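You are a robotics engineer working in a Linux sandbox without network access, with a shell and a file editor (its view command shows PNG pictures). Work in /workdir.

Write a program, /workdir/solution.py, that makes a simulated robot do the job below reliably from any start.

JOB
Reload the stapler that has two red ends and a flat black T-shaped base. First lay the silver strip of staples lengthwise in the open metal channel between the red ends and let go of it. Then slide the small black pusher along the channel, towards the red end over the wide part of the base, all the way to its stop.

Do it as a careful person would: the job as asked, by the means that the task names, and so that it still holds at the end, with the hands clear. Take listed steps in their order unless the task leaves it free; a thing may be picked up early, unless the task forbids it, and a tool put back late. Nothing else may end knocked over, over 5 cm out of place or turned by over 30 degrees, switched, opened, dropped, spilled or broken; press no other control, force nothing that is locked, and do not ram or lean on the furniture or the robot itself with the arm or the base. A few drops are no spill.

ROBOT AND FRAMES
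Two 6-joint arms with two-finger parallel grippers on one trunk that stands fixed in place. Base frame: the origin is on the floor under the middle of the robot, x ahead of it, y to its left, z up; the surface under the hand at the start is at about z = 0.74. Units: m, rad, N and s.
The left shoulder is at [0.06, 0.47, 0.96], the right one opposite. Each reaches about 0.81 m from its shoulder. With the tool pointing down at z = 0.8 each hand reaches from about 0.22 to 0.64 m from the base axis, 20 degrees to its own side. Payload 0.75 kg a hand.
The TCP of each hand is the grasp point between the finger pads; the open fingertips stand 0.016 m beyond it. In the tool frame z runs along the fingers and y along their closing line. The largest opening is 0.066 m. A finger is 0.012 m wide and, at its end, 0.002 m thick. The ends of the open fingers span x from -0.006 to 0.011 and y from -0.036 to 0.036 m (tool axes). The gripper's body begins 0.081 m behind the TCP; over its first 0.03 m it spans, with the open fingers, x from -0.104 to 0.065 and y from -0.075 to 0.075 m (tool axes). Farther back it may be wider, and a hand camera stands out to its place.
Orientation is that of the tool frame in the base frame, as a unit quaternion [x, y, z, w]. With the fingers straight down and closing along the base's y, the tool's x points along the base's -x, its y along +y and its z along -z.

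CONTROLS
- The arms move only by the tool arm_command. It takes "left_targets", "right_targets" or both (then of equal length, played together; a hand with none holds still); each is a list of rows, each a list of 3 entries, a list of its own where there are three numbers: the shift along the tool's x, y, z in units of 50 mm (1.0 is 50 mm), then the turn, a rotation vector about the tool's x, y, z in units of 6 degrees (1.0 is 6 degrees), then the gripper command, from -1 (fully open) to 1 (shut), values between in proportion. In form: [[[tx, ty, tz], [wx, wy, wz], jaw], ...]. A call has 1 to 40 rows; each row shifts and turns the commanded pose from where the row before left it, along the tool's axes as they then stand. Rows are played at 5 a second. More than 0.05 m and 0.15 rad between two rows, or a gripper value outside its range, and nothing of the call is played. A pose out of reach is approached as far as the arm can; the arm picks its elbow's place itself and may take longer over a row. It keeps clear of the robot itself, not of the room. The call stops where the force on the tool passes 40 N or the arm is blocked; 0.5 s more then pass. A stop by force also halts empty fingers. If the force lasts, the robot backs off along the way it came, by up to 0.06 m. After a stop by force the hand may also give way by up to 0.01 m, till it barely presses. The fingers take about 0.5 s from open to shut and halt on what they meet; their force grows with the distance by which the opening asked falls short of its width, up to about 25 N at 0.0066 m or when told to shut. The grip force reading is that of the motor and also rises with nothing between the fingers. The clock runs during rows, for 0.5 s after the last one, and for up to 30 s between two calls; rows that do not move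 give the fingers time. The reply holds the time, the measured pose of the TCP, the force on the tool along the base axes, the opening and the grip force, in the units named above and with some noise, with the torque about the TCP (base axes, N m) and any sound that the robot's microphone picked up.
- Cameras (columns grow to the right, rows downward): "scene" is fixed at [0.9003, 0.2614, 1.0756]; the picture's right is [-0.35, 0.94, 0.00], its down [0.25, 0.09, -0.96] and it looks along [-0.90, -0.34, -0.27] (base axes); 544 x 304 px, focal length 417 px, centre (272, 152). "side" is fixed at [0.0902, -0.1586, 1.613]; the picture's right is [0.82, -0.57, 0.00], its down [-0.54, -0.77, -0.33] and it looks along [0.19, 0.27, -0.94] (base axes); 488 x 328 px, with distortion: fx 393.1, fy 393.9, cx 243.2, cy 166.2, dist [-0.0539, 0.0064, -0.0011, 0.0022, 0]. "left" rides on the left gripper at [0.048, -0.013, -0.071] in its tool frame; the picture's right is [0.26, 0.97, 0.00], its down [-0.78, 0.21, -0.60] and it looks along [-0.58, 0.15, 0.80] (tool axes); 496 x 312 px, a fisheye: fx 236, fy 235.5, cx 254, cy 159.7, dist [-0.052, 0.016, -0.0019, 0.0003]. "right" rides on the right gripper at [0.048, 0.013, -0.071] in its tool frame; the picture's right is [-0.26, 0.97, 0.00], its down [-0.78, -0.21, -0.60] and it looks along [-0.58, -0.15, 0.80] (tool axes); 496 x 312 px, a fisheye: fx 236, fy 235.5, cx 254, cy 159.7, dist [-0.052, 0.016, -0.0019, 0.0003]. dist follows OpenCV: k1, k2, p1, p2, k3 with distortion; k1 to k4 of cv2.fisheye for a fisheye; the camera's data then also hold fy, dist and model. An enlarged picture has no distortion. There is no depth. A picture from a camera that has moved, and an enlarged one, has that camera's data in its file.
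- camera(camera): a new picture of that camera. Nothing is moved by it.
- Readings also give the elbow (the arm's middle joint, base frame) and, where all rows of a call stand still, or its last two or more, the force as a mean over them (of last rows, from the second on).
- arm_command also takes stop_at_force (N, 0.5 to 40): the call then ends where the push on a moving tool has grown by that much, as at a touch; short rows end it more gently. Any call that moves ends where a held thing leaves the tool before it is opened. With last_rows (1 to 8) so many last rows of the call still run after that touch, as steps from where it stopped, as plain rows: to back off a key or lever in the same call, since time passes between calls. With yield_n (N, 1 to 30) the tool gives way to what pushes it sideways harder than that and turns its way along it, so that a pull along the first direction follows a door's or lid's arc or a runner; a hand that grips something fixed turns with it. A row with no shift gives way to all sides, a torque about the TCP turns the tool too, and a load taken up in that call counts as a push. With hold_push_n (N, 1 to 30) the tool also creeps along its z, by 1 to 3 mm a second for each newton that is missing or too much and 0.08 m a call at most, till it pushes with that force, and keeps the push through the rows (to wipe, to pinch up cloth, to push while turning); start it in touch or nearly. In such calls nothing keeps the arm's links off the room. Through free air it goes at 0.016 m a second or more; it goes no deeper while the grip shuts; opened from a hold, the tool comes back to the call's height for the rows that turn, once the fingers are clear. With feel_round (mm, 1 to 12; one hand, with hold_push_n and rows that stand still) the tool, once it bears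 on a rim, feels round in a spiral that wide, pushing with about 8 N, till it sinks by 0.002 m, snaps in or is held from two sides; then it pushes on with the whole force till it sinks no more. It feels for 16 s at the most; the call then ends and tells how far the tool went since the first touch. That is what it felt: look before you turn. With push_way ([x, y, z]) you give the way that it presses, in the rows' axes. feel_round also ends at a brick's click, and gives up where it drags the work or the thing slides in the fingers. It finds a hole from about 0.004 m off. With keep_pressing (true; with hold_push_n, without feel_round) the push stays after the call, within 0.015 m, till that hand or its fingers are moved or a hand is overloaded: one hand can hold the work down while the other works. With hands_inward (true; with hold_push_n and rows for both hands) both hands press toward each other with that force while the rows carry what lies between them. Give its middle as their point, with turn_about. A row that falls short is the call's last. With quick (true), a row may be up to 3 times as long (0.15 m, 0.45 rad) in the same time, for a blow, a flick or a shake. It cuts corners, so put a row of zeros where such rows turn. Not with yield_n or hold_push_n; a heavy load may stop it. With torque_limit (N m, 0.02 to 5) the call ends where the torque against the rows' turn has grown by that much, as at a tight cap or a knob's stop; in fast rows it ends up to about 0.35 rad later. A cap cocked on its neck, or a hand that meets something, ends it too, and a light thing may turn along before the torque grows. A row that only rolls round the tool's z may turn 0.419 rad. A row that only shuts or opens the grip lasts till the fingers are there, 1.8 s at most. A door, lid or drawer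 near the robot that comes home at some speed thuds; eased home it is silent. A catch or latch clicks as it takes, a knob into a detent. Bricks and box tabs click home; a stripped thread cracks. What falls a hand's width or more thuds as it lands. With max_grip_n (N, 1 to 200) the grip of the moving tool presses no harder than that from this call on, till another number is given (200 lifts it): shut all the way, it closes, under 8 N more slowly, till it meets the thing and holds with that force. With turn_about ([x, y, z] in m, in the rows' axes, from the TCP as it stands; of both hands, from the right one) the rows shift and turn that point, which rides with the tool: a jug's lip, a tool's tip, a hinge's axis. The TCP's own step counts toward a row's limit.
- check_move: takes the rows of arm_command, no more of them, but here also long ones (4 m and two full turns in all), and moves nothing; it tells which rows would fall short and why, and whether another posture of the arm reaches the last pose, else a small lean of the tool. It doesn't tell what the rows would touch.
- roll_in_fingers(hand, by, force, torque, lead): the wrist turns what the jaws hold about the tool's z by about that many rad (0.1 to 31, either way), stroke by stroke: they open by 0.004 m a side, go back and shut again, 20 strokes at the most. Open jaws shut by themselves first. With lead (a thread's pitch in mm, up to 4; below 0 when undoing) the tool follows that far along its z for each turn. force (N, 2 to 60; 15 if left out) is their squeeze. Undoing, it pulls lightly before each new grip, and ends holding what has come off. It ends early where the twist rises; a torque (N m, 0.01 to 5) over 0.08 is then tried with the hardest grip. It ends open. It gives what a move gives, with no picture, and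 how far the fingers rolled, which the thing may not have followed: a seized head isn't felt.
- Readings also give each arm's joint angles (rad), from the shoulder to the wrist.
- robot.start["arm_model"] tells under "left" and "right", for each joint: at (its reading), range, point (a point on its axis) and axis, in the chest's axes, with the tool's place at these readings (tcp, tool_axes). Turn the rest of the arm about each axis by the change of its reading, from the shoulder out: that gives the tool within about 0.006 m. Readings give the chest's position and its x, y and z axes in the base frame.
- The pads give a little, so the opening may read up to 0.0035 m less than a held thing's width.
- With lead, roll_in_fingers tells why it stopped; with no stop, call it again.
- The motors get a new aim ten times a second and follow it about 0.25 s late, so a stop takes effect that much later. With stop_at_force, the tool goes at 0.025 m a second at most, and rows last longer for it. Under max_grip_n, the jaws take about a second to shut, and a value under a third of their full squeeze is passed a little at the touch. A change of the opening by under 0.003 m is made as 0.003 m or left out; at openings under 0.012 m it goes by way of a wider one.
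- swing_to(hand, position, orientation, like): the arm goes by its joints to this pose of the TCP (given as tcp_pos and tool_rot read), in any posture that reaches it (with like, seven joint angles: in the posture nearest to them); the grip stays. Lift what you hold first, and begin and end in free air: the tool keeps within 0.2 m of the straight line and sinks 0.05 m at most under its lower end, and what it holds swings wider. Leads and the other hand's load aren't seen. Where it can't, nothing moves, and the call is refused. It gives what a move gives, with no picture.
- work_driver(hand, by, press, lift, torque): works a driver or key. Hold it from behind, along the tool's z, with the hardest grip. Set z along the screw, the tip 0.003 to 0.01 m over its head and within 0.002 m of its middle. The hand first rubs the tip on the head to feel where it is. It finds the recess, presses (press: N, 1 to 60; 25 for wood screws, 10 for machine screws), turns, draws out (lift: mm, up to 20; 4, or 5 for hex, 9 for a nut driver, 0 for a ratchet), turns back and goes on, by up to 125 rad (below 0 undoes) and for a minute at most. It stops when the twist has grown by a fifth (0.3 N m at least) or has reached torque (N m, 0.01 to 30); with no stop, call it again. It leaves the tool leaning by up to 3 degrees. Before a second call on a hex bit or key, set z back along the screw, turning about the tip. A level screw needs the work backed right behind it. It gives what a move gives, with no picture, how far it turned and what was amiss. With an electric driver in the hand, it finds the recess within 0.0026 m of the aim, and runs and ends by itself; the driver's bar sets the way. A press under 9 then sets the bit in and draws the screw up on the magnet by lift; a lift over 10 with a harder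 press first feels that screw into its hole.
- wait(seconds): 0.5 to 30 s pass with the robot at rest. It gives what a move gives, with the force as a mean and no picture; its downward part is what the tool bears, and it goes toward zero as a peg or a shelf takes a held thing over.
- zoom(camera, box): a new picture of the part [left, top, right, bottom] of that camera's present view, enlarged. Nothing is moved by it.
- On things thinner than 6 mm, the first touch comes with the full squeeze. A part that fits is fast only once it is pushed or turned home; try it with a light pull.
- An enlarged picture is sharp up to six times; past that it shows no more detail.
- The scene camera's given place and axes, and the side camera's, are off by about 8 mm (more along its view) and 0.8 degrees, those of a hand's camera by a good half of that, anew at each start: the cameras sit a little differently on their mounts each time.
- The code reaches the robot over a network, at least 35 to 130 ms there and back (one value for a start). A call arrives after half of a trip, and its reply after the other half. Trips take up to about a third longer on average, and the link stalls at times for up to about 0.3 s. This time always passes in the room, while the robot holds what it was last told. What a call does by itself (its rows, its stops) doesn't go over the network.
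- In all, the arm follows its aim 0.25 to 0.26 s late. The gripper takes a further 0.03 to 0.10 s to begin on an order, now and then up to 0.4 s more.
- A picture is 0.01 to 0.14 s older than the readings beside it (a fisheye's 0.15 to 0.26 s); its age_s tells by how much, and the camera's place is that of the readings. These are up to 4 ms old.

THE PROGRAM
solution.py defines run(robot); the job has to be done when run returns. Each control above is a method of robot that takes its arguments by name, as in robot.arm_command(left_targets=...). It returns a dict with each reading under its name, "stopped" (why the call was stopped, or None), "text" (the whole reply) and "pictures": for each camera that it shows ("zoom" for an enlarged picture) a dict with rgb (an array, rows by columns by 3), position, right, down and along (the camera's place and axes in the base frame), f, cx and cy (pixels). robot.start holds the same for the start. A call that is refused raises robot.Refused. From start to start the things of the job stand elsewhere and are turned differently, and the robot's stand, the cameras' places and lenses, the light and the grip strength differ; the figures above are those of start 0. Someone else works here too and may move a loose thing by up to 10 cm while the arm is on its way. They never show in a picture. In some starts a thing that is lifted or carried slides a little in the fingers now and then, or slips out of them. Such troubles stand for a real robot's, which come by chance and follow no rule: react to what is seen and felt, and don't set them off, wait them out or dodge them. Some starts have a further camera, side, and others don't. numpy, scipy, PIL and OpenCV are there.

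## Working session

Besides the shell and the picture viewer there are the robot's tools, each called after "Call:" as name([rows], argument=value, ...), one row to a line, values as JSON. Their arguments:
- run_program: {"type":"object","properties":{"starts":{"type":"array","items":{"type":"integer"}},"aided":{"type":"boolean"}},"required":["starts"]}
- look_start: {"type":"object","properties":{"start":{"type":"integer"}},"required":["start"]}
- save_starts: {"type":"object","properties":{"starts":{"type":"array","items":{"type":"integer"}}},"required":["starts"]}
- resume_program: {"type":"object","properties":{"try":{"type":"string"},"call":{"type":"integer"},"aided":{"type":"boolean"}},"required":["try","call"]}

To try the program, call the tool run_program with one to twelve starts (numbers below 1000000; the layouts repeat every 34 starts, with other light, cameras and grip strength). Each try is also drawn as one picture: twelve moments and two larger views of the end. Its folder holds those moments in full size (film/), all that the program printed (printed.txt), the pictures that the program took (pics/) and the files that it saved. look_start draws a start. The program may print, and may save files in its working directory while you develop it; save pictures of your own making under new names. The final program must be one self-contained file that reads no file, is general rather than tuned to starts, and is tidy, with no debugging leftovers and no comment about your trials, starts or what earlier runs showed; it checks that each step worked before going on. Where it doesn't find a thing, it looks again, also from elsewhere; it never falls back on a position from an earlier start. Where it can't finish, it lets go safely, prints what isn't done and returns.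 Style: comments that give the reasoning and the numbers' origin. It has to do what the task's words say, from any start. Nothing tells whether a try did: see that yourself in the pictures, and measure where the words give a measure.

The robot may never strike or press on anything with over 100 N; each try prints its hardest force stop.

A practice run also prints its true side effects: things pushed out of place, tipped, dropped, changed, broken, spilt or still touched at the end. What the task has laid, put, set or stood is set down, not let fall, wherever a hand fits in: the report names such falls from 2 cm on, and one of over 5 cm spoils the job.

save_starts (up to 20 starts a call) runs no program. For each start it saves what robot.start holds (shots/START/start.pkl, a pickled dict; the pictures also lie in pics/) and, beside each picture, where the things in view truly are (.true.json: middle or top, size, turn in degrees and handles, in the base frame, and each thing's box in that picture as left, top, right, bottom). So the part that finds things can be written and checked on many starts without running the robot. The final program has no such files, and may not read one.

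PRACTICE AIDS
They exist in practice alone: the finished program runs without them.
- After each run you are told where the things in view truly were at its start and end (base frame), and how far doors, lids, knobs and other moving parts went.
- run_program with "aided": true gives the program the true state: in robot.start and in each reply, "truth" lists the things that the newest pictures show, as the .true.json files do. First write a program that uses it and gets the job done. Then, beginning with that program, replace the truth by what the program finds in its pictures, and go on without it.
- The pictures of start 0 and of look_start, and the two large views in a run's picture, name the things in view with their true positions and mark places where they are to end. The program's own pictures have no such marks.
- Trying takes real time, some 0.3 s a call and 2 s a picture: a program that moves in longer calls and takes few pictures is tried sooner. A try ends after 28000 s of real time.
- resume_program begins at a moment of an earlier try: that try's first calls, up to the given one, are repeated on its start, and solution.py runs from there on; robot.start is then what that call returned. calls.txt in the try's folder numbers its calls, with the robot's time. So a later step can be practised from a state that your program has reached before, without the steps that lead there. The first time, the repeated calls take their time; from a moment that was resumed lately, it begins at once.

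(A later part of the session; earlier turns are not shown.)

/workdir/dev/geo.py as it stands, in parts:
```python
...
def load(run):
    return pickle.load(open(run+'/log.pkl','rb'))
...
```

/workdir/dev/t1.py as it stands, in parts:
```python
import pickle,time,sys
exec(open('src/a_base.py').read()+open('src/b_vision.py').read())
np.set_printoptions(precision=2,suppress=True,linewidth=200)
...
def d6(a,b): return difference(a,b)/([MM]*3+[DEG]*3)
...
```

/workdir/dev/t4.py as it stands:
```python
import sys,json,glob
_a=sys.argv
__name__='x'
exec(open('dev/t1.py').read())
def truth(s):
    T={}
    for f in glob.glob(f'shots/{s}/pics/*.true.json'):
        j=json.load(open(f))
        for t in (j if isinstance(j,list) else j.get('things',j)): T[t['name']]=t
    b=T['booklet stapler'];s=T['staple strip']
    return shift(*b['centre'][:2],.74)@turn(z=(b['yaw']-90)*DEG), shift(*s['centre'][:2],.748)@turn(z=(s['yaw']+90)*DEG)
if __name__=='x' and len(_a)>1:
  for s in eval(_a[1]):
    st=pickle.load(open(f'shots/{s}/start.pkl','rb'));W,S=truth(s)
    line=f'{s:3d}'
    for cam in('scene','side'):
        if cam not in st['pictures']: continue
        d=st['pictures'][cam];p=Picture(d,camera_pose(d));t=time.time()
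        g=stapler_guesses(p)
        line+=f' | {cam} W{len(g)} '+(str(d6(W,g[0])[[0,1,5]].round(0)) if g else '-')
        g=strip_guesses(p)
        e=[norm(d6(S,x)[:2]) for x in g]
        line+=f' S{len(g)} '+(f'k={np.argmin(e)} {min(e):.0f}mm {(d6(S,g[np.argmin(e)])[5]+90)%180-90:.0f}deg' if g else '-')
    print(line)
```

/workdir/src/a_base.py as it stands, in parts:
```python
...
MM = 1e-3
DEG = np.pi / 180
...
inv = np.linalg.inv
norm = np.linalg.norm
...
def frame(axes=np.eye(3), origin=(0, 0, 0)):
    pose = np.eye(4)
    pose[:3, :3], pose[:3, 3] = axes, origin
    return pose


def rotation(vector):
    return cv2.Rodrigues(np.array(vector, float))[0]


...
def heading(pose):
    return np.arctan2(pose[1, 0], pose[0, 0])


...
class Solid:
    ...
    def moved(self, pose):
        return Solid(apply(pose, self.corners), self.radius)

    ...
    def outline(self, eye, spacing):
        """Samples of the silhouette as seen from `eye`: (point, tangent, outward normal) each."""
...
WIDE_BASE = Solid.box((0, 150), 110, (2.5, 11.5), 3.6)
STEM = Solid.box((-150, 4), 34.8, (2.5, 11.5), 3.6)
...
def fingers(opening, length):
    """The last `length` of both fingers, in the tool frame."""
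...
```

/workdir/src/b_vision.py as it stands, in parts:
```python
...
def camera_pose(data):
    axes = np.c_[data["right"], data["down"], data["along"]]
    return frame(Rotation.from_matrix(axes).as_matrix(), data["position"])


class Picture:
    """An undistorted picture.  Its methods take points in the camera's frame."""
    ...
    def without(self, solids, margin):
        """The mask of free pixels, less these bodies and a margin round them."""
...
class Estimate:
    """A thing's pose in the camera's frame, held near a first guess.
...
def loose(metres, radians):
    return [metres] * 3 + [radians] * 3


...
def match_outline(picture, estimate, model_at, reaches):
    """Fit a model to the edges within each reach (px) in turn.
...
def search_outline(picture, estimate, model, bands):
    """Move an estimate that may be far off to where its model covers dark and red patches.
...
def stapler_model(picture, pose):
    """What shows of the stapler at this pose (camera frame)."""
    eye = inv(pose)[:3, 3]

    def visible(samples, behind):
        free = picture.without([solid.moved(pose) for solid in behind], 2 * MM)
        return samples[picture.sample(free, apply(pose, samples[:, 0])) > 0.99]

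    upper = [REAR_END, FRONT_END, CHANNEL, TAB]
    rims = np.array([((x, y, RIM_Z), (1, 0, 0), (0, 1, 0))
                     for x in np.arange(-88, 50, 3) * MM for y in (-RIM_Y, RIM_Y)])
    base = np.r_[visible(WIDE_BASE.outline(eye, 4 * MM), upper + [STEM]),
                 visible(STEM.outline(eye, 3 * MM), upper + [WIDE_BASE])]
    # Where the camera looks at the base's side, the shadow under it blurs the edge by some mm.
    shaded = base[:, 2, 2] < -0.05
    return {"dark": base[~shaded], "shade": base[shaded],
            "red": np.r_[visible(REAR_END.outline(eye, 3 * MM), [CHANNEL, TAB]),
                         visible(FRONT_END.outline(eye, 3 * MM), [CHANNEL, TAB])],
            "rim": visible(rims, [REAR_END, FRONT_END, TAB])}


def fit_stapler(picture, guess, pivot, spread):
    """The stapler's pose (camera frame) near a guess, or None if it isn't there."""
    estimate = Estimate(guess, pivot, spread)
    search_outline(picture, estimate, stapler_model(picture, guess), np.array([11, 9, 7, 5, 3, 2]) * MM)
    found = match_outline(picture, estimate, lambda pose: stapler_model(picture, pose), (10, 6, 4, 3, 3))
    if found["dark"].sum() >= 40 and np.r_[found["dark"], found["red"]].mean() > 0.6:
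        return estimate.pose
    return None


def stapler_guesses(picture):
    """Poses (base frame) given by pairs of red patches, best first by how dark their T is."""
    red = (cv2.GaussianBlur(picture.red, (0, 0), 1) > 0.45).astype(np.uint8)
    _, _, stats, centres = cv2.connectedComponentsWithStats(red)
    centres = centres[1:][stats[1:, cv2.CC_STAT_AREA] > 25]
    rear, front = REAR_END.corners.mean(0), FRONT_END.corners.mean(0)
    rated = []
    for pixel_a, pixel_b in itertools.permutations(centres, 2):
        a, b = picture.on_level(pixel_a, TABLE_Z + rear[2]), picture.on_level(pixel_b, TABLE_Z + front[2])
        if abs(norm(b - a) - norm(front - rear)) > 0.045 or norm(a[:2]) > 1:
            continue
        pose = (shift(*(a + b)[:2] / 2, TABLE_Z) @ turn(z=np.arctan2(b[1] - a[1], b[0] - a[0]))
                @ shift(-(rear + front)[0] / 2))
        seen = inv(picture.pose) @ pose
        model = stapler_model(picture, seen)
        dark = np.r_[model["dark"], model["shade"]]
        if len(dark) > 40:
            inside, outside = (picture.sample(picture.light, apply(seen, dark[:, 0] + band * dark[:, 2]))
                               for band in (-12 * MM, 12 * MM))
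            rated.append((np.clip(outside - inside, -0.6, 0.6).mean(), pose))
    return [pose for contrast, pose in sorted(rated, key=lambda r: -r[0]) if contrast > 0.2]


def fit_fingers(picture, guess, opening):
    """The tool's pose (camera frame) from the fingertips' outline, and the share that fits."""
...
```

View /workdir/dev/m1.png

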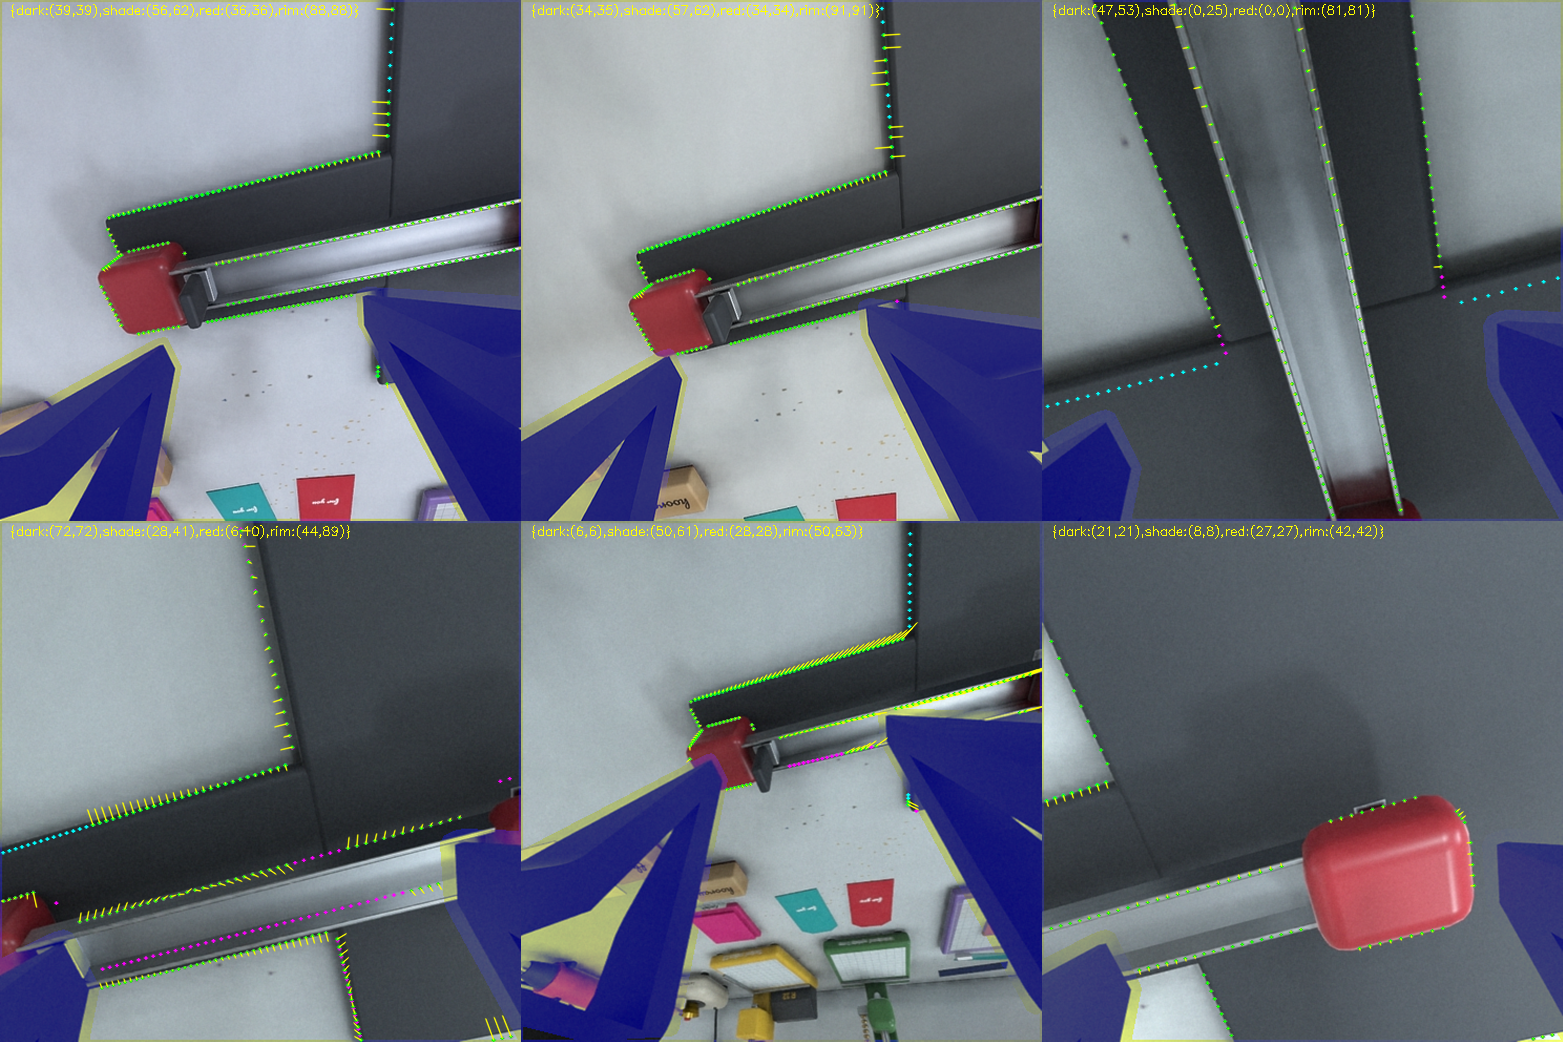

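```bash
cd /workdir && python3 - <<'EOF'
s=open('src/b_vision.py').read()
s=s.replace("shaded = base[:, 2, 2] < -0.05","shaded = base[:, 2, 2] < -0.22")
old=s[s.index("def fit_stapler("):s.index("def stapler_guesses(")]
new='''def fit_stapler(picture, guess, pivot, spread):
    """The stapler's pose (camera frame) near a guess, or None if it isn't there."""
    def model(pose):
        return stapler_model(picture, pose)

    best, best_share = None, 0.7
    for bands in ((11, 9, 7, 5, 3, 2), (6, 5, 4, 3, 2, 1.5), ()):
        estimate = Estimate(guess, pivot, spread)
        if bands:
            search_outline(picture, estimate, model(guess if best is None else best), np.array(bands) * MM)
        found = match_outline(picture, estimate, model, (10, 6, 4, 3, 3))
        edges = np.r_[found["dark"], found["red"]]
        if edges.sum() >= 40 and found["red"].sum() + 5 > 0.6 * len(found["red"]):
            # From the side, a rim merges with its wall, so the rims count for less.
            share = (edges.sum() + 0.3 * found["rim"].sum()) / (len(edges) + 0.3 * len(found["rim"]))
            if share > best_share:
                best, best_share = estimate.pose, share
    return best


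'''
s=s.replace(old,new)
open('src/b_vision.py','w').write(s)
EOF
cat > dev/t10.py <<'EOF'
__name__='x'
exec(open('dev/t1.py').read())
rng=np.random.default_rng(1)
for s in(3,8,14,15):
    st,L,E=pickle.load(open(f'runs/006_start{s}/log.pkl','rb'))
    p0=Picture(E[0][5],camera_pose(E[0][5]));M0=inv(p0.pose)@E[0][2];C=inv(M0)@fit_fingers(p0,M0,.066)[0]
    for i in(1,3,7,8):
        tag,h,T,q,w,d,F,truth=E[i]
        p=Picture(d,camera_pose(d));M2=inv(p.pose)@T@C
        p.free=p.without([f.moved(M2) for f in fingers(w,.07)],2*MM)
        X=fit_stapler(p,M2@inv(T)@F,M2,loose(.012,3*DEG))
        r=[]
        for k in range(6):
            G=M2@frame(rotation(rng.normal(size=3)*4.5*DEG),rng.normal(size=3)*.012)@inv(M2)@X
            Y=fit_stapler(p,G,M2,loose(.012,4*DEG));r.append('--' if Y is None else round(norm(d6(X,Y)[:3]),1))
        print(s,i,d6(T,F@inv(X)@M2),*r)
EOF
time python3 dev/t10.py;python3 dev/t1.py | cut -c1-3,60-130 | head -19
```

```text
3 1 [-2.76 -1.66  3.08  3.2   4.65 -1.3 ] 0.2 0.1 0.0 0.1 0.0 0.1
3 3 [-2.16 -0.83  4.05  2.83  4.24 -2.35] 0.1 0.0 0.6 0.1 0.5 0.2
3 7 [-3.54 -0.22  4.79  3.11  4.8  -2.03] 0.1 0.1 0.4 0.4 0.1 0.0
3 8 [-3.37 -0.5   4.19  2.81  4.64 -2.53] 1.1 0.1 1.3 0.3 0.1 0.3
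8 1 [-0.09  1.59 -1.73 -0.33 -0.99  3.32] 0.1 0.1 0.0 0.1 0.0 0.2
8 3 [-0.28  1.68 -1.77 -0.61 -1.06  3.43] 1.1 0.2 0.1 0.8 0.8 0.0
8 7 [-0.68  2.08 -0.28 -0.56 -0.89  3.34] 0.3 0.5 0.7 0.3 0.6 0.7
8 8 [-0.68  1.93 -0.54 -0.66 -0.83  3.34] 0.1 0.4 0.2 0.6 0.3 0.2
14 1 [ 4.12  2.22 -2.02 -4.09 -4.01  6.7 ] 0.3 0.2 0.1 0.2 0.2 0.1
14 3 [ 3.18  2.7  -3.24 -4.34 -3.68  7.69] 0.5 0.2 0.2 0.8 0.5 0.0
14 7 [ 3.59  0.91 -1.1  -3.94 -3.49  7.37] 0.1 0.4 0.4 0.7 0.7 0.2
14 8 [ 3.38  1.53 -1.22 -3.94 -3.28  7.77] 0.6 0.2 0.4 0.3 0.3 0.4
15 1 [-2.21 -1.96 -1.14  3.14  3.83  0.78] 0.1 0.1 0.2 0.1 0.1 0.1
15 3 [-0.78 -2.3   2.28  2.93  3.47 -0.1 ] 0.4 0.2 0.3 0.6 0.3 0.8
15 7 [-3.47 -1.11  1.84  3.03  3.17  0.04] 0.4 0.5 0.9 0.2 0.8 0.7
15 8 [-2.34 -1.12  2.67  2.83  2.98 -0.4 ] 0.1 0.3 0.2 0.2 0.5 0.2
5 f-1.82 15.48  0.28 -1.01 -1.93 -0.92] 0.4
6 f-2.72 16.06 -0.55 -1.04 -2.22 -0.97] 0.4
7 f-1.61  6.    0.38  0.5  -1.52 -0.53] 0.4
8 f[-1.66  6.19  0.11  0.38 -1.57 -0.49] 0.3
9 f[-1.56  6.5   0.59  0.5  -1.56 -0.49] 0.4
10  [-1.73 -3.46  0.96  0.63 -1.61 -0.5 ] 0.3
11  [-2.57 13.92  0.64 -1.06 -1.22 -0.93] 0.5
12  [-1.76 14.32 -1.31 -1.63 -1.51 -1.73] 0.3
13  [-2.19  6.53  0.46  0.59 -1.46 -0.41] 0.3
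14  [-0.38  6.02 -0.18  0.54 -0.57 -0.44] 0.3
15 [-1.96  5.59  0.08  0.74 -0.97 -0.66] 0.4
16 [-1.88  6.5   0.14  0.51 -0.98 -0.55] 0.2
17 [-3.13  7.98 -0.35  1.18 -0.22 -0.28] 0.3
18  None 0.2
19  [-3.55  6.4   0.22  1.53 -0.42 -0.01] 0.3
20 [-3.6   7.67  1.01  1.1  -0.29  0.17] 0.3
21  [-1.17 11.25  0.03 -0.84 -1.58 -0.82] 0.4
22  [-1.61  9.38 -1.22  0.36 -1.77 -0.56] 0.3
25 [-0.97  8.45 -3.02  0.49 -1.46 -0.53] 0.4
real	0m47.824s
user	0m48.815s
sys	0m1.382s
```

```bash
cd /workdir && python3 - <<'EOF'
s=open('src/b_vision.py').read()
old=s[s.index("    base = np.r_[visible(WIDE_BASE"):s.index('    return {"dark": base[~shaded]')]
new='''    wide = visible(WIDE_BASE.outline(eye, 4 * MM), upper + [STEM])
    stem = visible(STEM.outline(eye, 3 * MM), upper + [WIDE_BASE])
    # A shadow lies under the base, and stands out by some mm round its wide part.  It shifts an
    # edge unless the base itself hides it from the camera.
    base, shaded = np.r_[wide, stem], np.r_[wide[:, 2, 2] < 0.3, stem[:, 2, 2] < -0.22]
'''
s=s.replace(old,new)
open('src/b_vision.py','w').write(s)
EOF
python3 dev/t1.py | cut -c1-3,60-130 | head -19
```

```text
5 f-1.13  4.88  0.06  0.82 -1.69 -0.74] 0.5
6 f-1.17  5.43  0.17  0.72 -1.68 -0.67] 0.4
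7 f-1.61  6.    0.38  0.5  -1.52 -0.53] 0.4
8 f[-1.66  6.19  0.11  0.38 -1.57 -0.49] 0.3
9 f[-1.56  6.5   0.59  0.5  -1.56 -0.49] 0.4
10  [-1.73 -3.46  0.96  0.63 -1.61 -0.5 ] 0.3
11  [-1.74  6.09  0.21  0.71 -0.94 -0.44] 0.5
12  [11.7  -0.82 12.7   3.14  4.92 -0.36] 0.3
13  [-2.19  6.53  0.46  0.59 -1.46 -0.41] 0.3
14  [-0.38  6.02 -0.18  0.54 -0.57 -0.44] 0.3
15 [-1.97  5.58  0.09  0.74 -0.97 -0.66] 0.4
16 [-1.88  6.51  0.14  0.51 -0.98 -0.55] 0.2
17 [-3.13  7.98 -0.35  1.18 -0.22 -0.28] 0.3
18  None 0.2
19  [-3.55  6.4   0.22  1.53 -0.42 -0.01] 0.3
20 [-3.6   7.67  1.01  1.1  -0.29  0.17] 0.2
21  [-1.19  6.09 -1.23  0.24 -1.64 -0.64] 0.5
22  [-1.61  5.86 -1.11  0.45 -1.76 -0.53] 0.4
25 [-0.97  8.45 -3.02  0.49 -1.46 -0.53] 0.4
```

```bash
cd /workdir && sed -n '/^def stapler_model/,/^def stapler_guesses/p' src/b_vision.py && python3 - <<'EOF'
import sys
sys.argv=sys.argv[:1]
exec(open('dev/t4.py').read())
for s in range(34):
    W,S=truth(s);print(s,S[:2,3].round(3),round(heading(S)/DEG)%180,(inv(W)@S)[:2,3].round(3),end=' | ' if s%3<2 else '\n')
EOF
```

```text
def stapler_model(picture, pose):
    """What shows of the stapler at this pose (camera frame)."""
    eye = inv(pose)[:3, 3]

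    def visible(samples, behind):
        free = picture.without([solid.moved(pose) for solid in behind], 2 * MM)
        return samples[picture.sample(free, apply(pose, samples[:, 0])) > 0.99]

    upper = [REAR_END, FRONT_END, CHANNEL, TAB]
    rims = np.array([((x, y, RIM_Z), (1, 0, 0), (0, 1, 0))
                     for x in np.arange(-88, 50, 3) * MM for y in (-RIM_Y, RIM_Y)])
    wide = visible(WIDE_BASE.outline(eye, 4 * MM), upper + [STEM])
    stem = visible(STEM.outline(eye, 3 * MM), upper + [WIDE_BASE])
    # A shadow lies under the base, and stands out by some mm round its wide part.  It shifts an
    # edge unless the base itself hides it from the camera.
    base, shaded = np.r_[wide, stem], np.r_[wide[:, 2, 2] < 0.3, stem[:, 2, 2] < -0.22]
    return {"dark": base[~shaded], "shade": base[shaded],
            "red": np.r_[visible(REAR_END.outline(eye, 3 * MM), [CHANNEL, TAB]),
                         visible(FRONT_END.outline(eye, 3 * MM), [CHANNEL, TAB])],
            "rim": visible(rims, [REAR_END, FRONT_END, TAB])}


def fit_stapler(picture, guess, pivot, spread):
    """The stapler's pose (camera frame) near a guess, or None if it isn't there."""
    def model(pose):
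        return stapler_model(picture, pose)

    best, best_share = None, 0.7
    for bands in ((11, 9, 7, 5, 3, 2), (6, 5, 4, 3, 2, 1.5), ()):
        estimate = Estimate(guess, pivot, spread)
        if bands:
            search_outline(picture, estimate, model(guess if best is None else best), np.array(bands) * MM)
        found = match_outline(picture, estimate, model, (10, 6, 4, 3, 3))
        edges = np.r_[found["dark"], found["red"]]
        if edges.sum() >= 40 and found["red"].sum() + 5 > 0.6 * len(found["red"]):
            # From the side, a rim merges with its wall, so the rims count for less.
            share = (edges.sum() + 0.3 * found["rim"].sum()) / (len(edges) + 0.3 * len(found["rim"]))
            if share > best_share:
                best, best_share = estimate.pose, share
    return best


def stapler_guesses(picture):
0 [0.3  0.21] 37 [0.26 0.04] | 1 [0.27 0.25] 32 [0.35 0.07] | 2 [0.4  0.32] 85 [ 0.36 -0.01]
3 [0.36 0.23] 129 [0.28 0.03] | 4 [0.26 0.15] 39 [0.25 0.08] | 5 [0.32 0.4 ] 97 [0.4  0.02]
6 [0.29 0.19] 175 [0.19 0.05] | 7 [0.32 0.32] 4 [0.37 0.02] | 8 [0.32 0.11] 152 [0.21 0.02]
9 [0.24 0.24] 74 [0.29 0.1 ] | 10 [0.28 0.27] 66 [0.32 0.06] | 11 [0.24 0.25] 33 [0.3 0.1]
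12 [0.28 0.28] 90 [0.33 0.06] | 13 [0.38 0.29] 2 [0.34 0.01] | 14 [0.23 0.27] 32 [0.32 0.11]
15 [0.54 0.25] 115 [0.31 0.14] | 16 [0.4  0.27] 64 [ 0.32 -0.01] | 17 [0.31 0.26] 1 [0.31 0.03]
18 [0.33 0.36] 72 [0.36 0.06] | 19 [0.34 0.18] 82 [0.23 0.05] | 20 [0.25 0.19] 114 [0.24 0.09]
21 [0.23 0.19] 26 [0.24 0.11] | 22 [0.28 0.28] 87 [0.33 0.06] | 23 [0.33 0.27] 9 [0.32 0.01]
24 [0.59 0.26] 128 [0.35 0.11] | 25 [0.25 0.15] 75 [0.25 0.09] | 26 [0.28 0.32] 178 [0.37 0.06]
27 [0.31 0.33] 34 [0.33 0.03] | 28 [0.32 0.22] 49 [0.27 0.02] | 29 [0.29 0.18] 89 [0.23 0.05]
30 [0.33 0.19] 115 [0.29 0.01] | 31 [0.3  0.21] 179 [0.26 0.04] | 32 [0.49 0.22] 106 [0.25 0.15]
33 [0.32 0.19] 134 [0.24 0.02] | 
```

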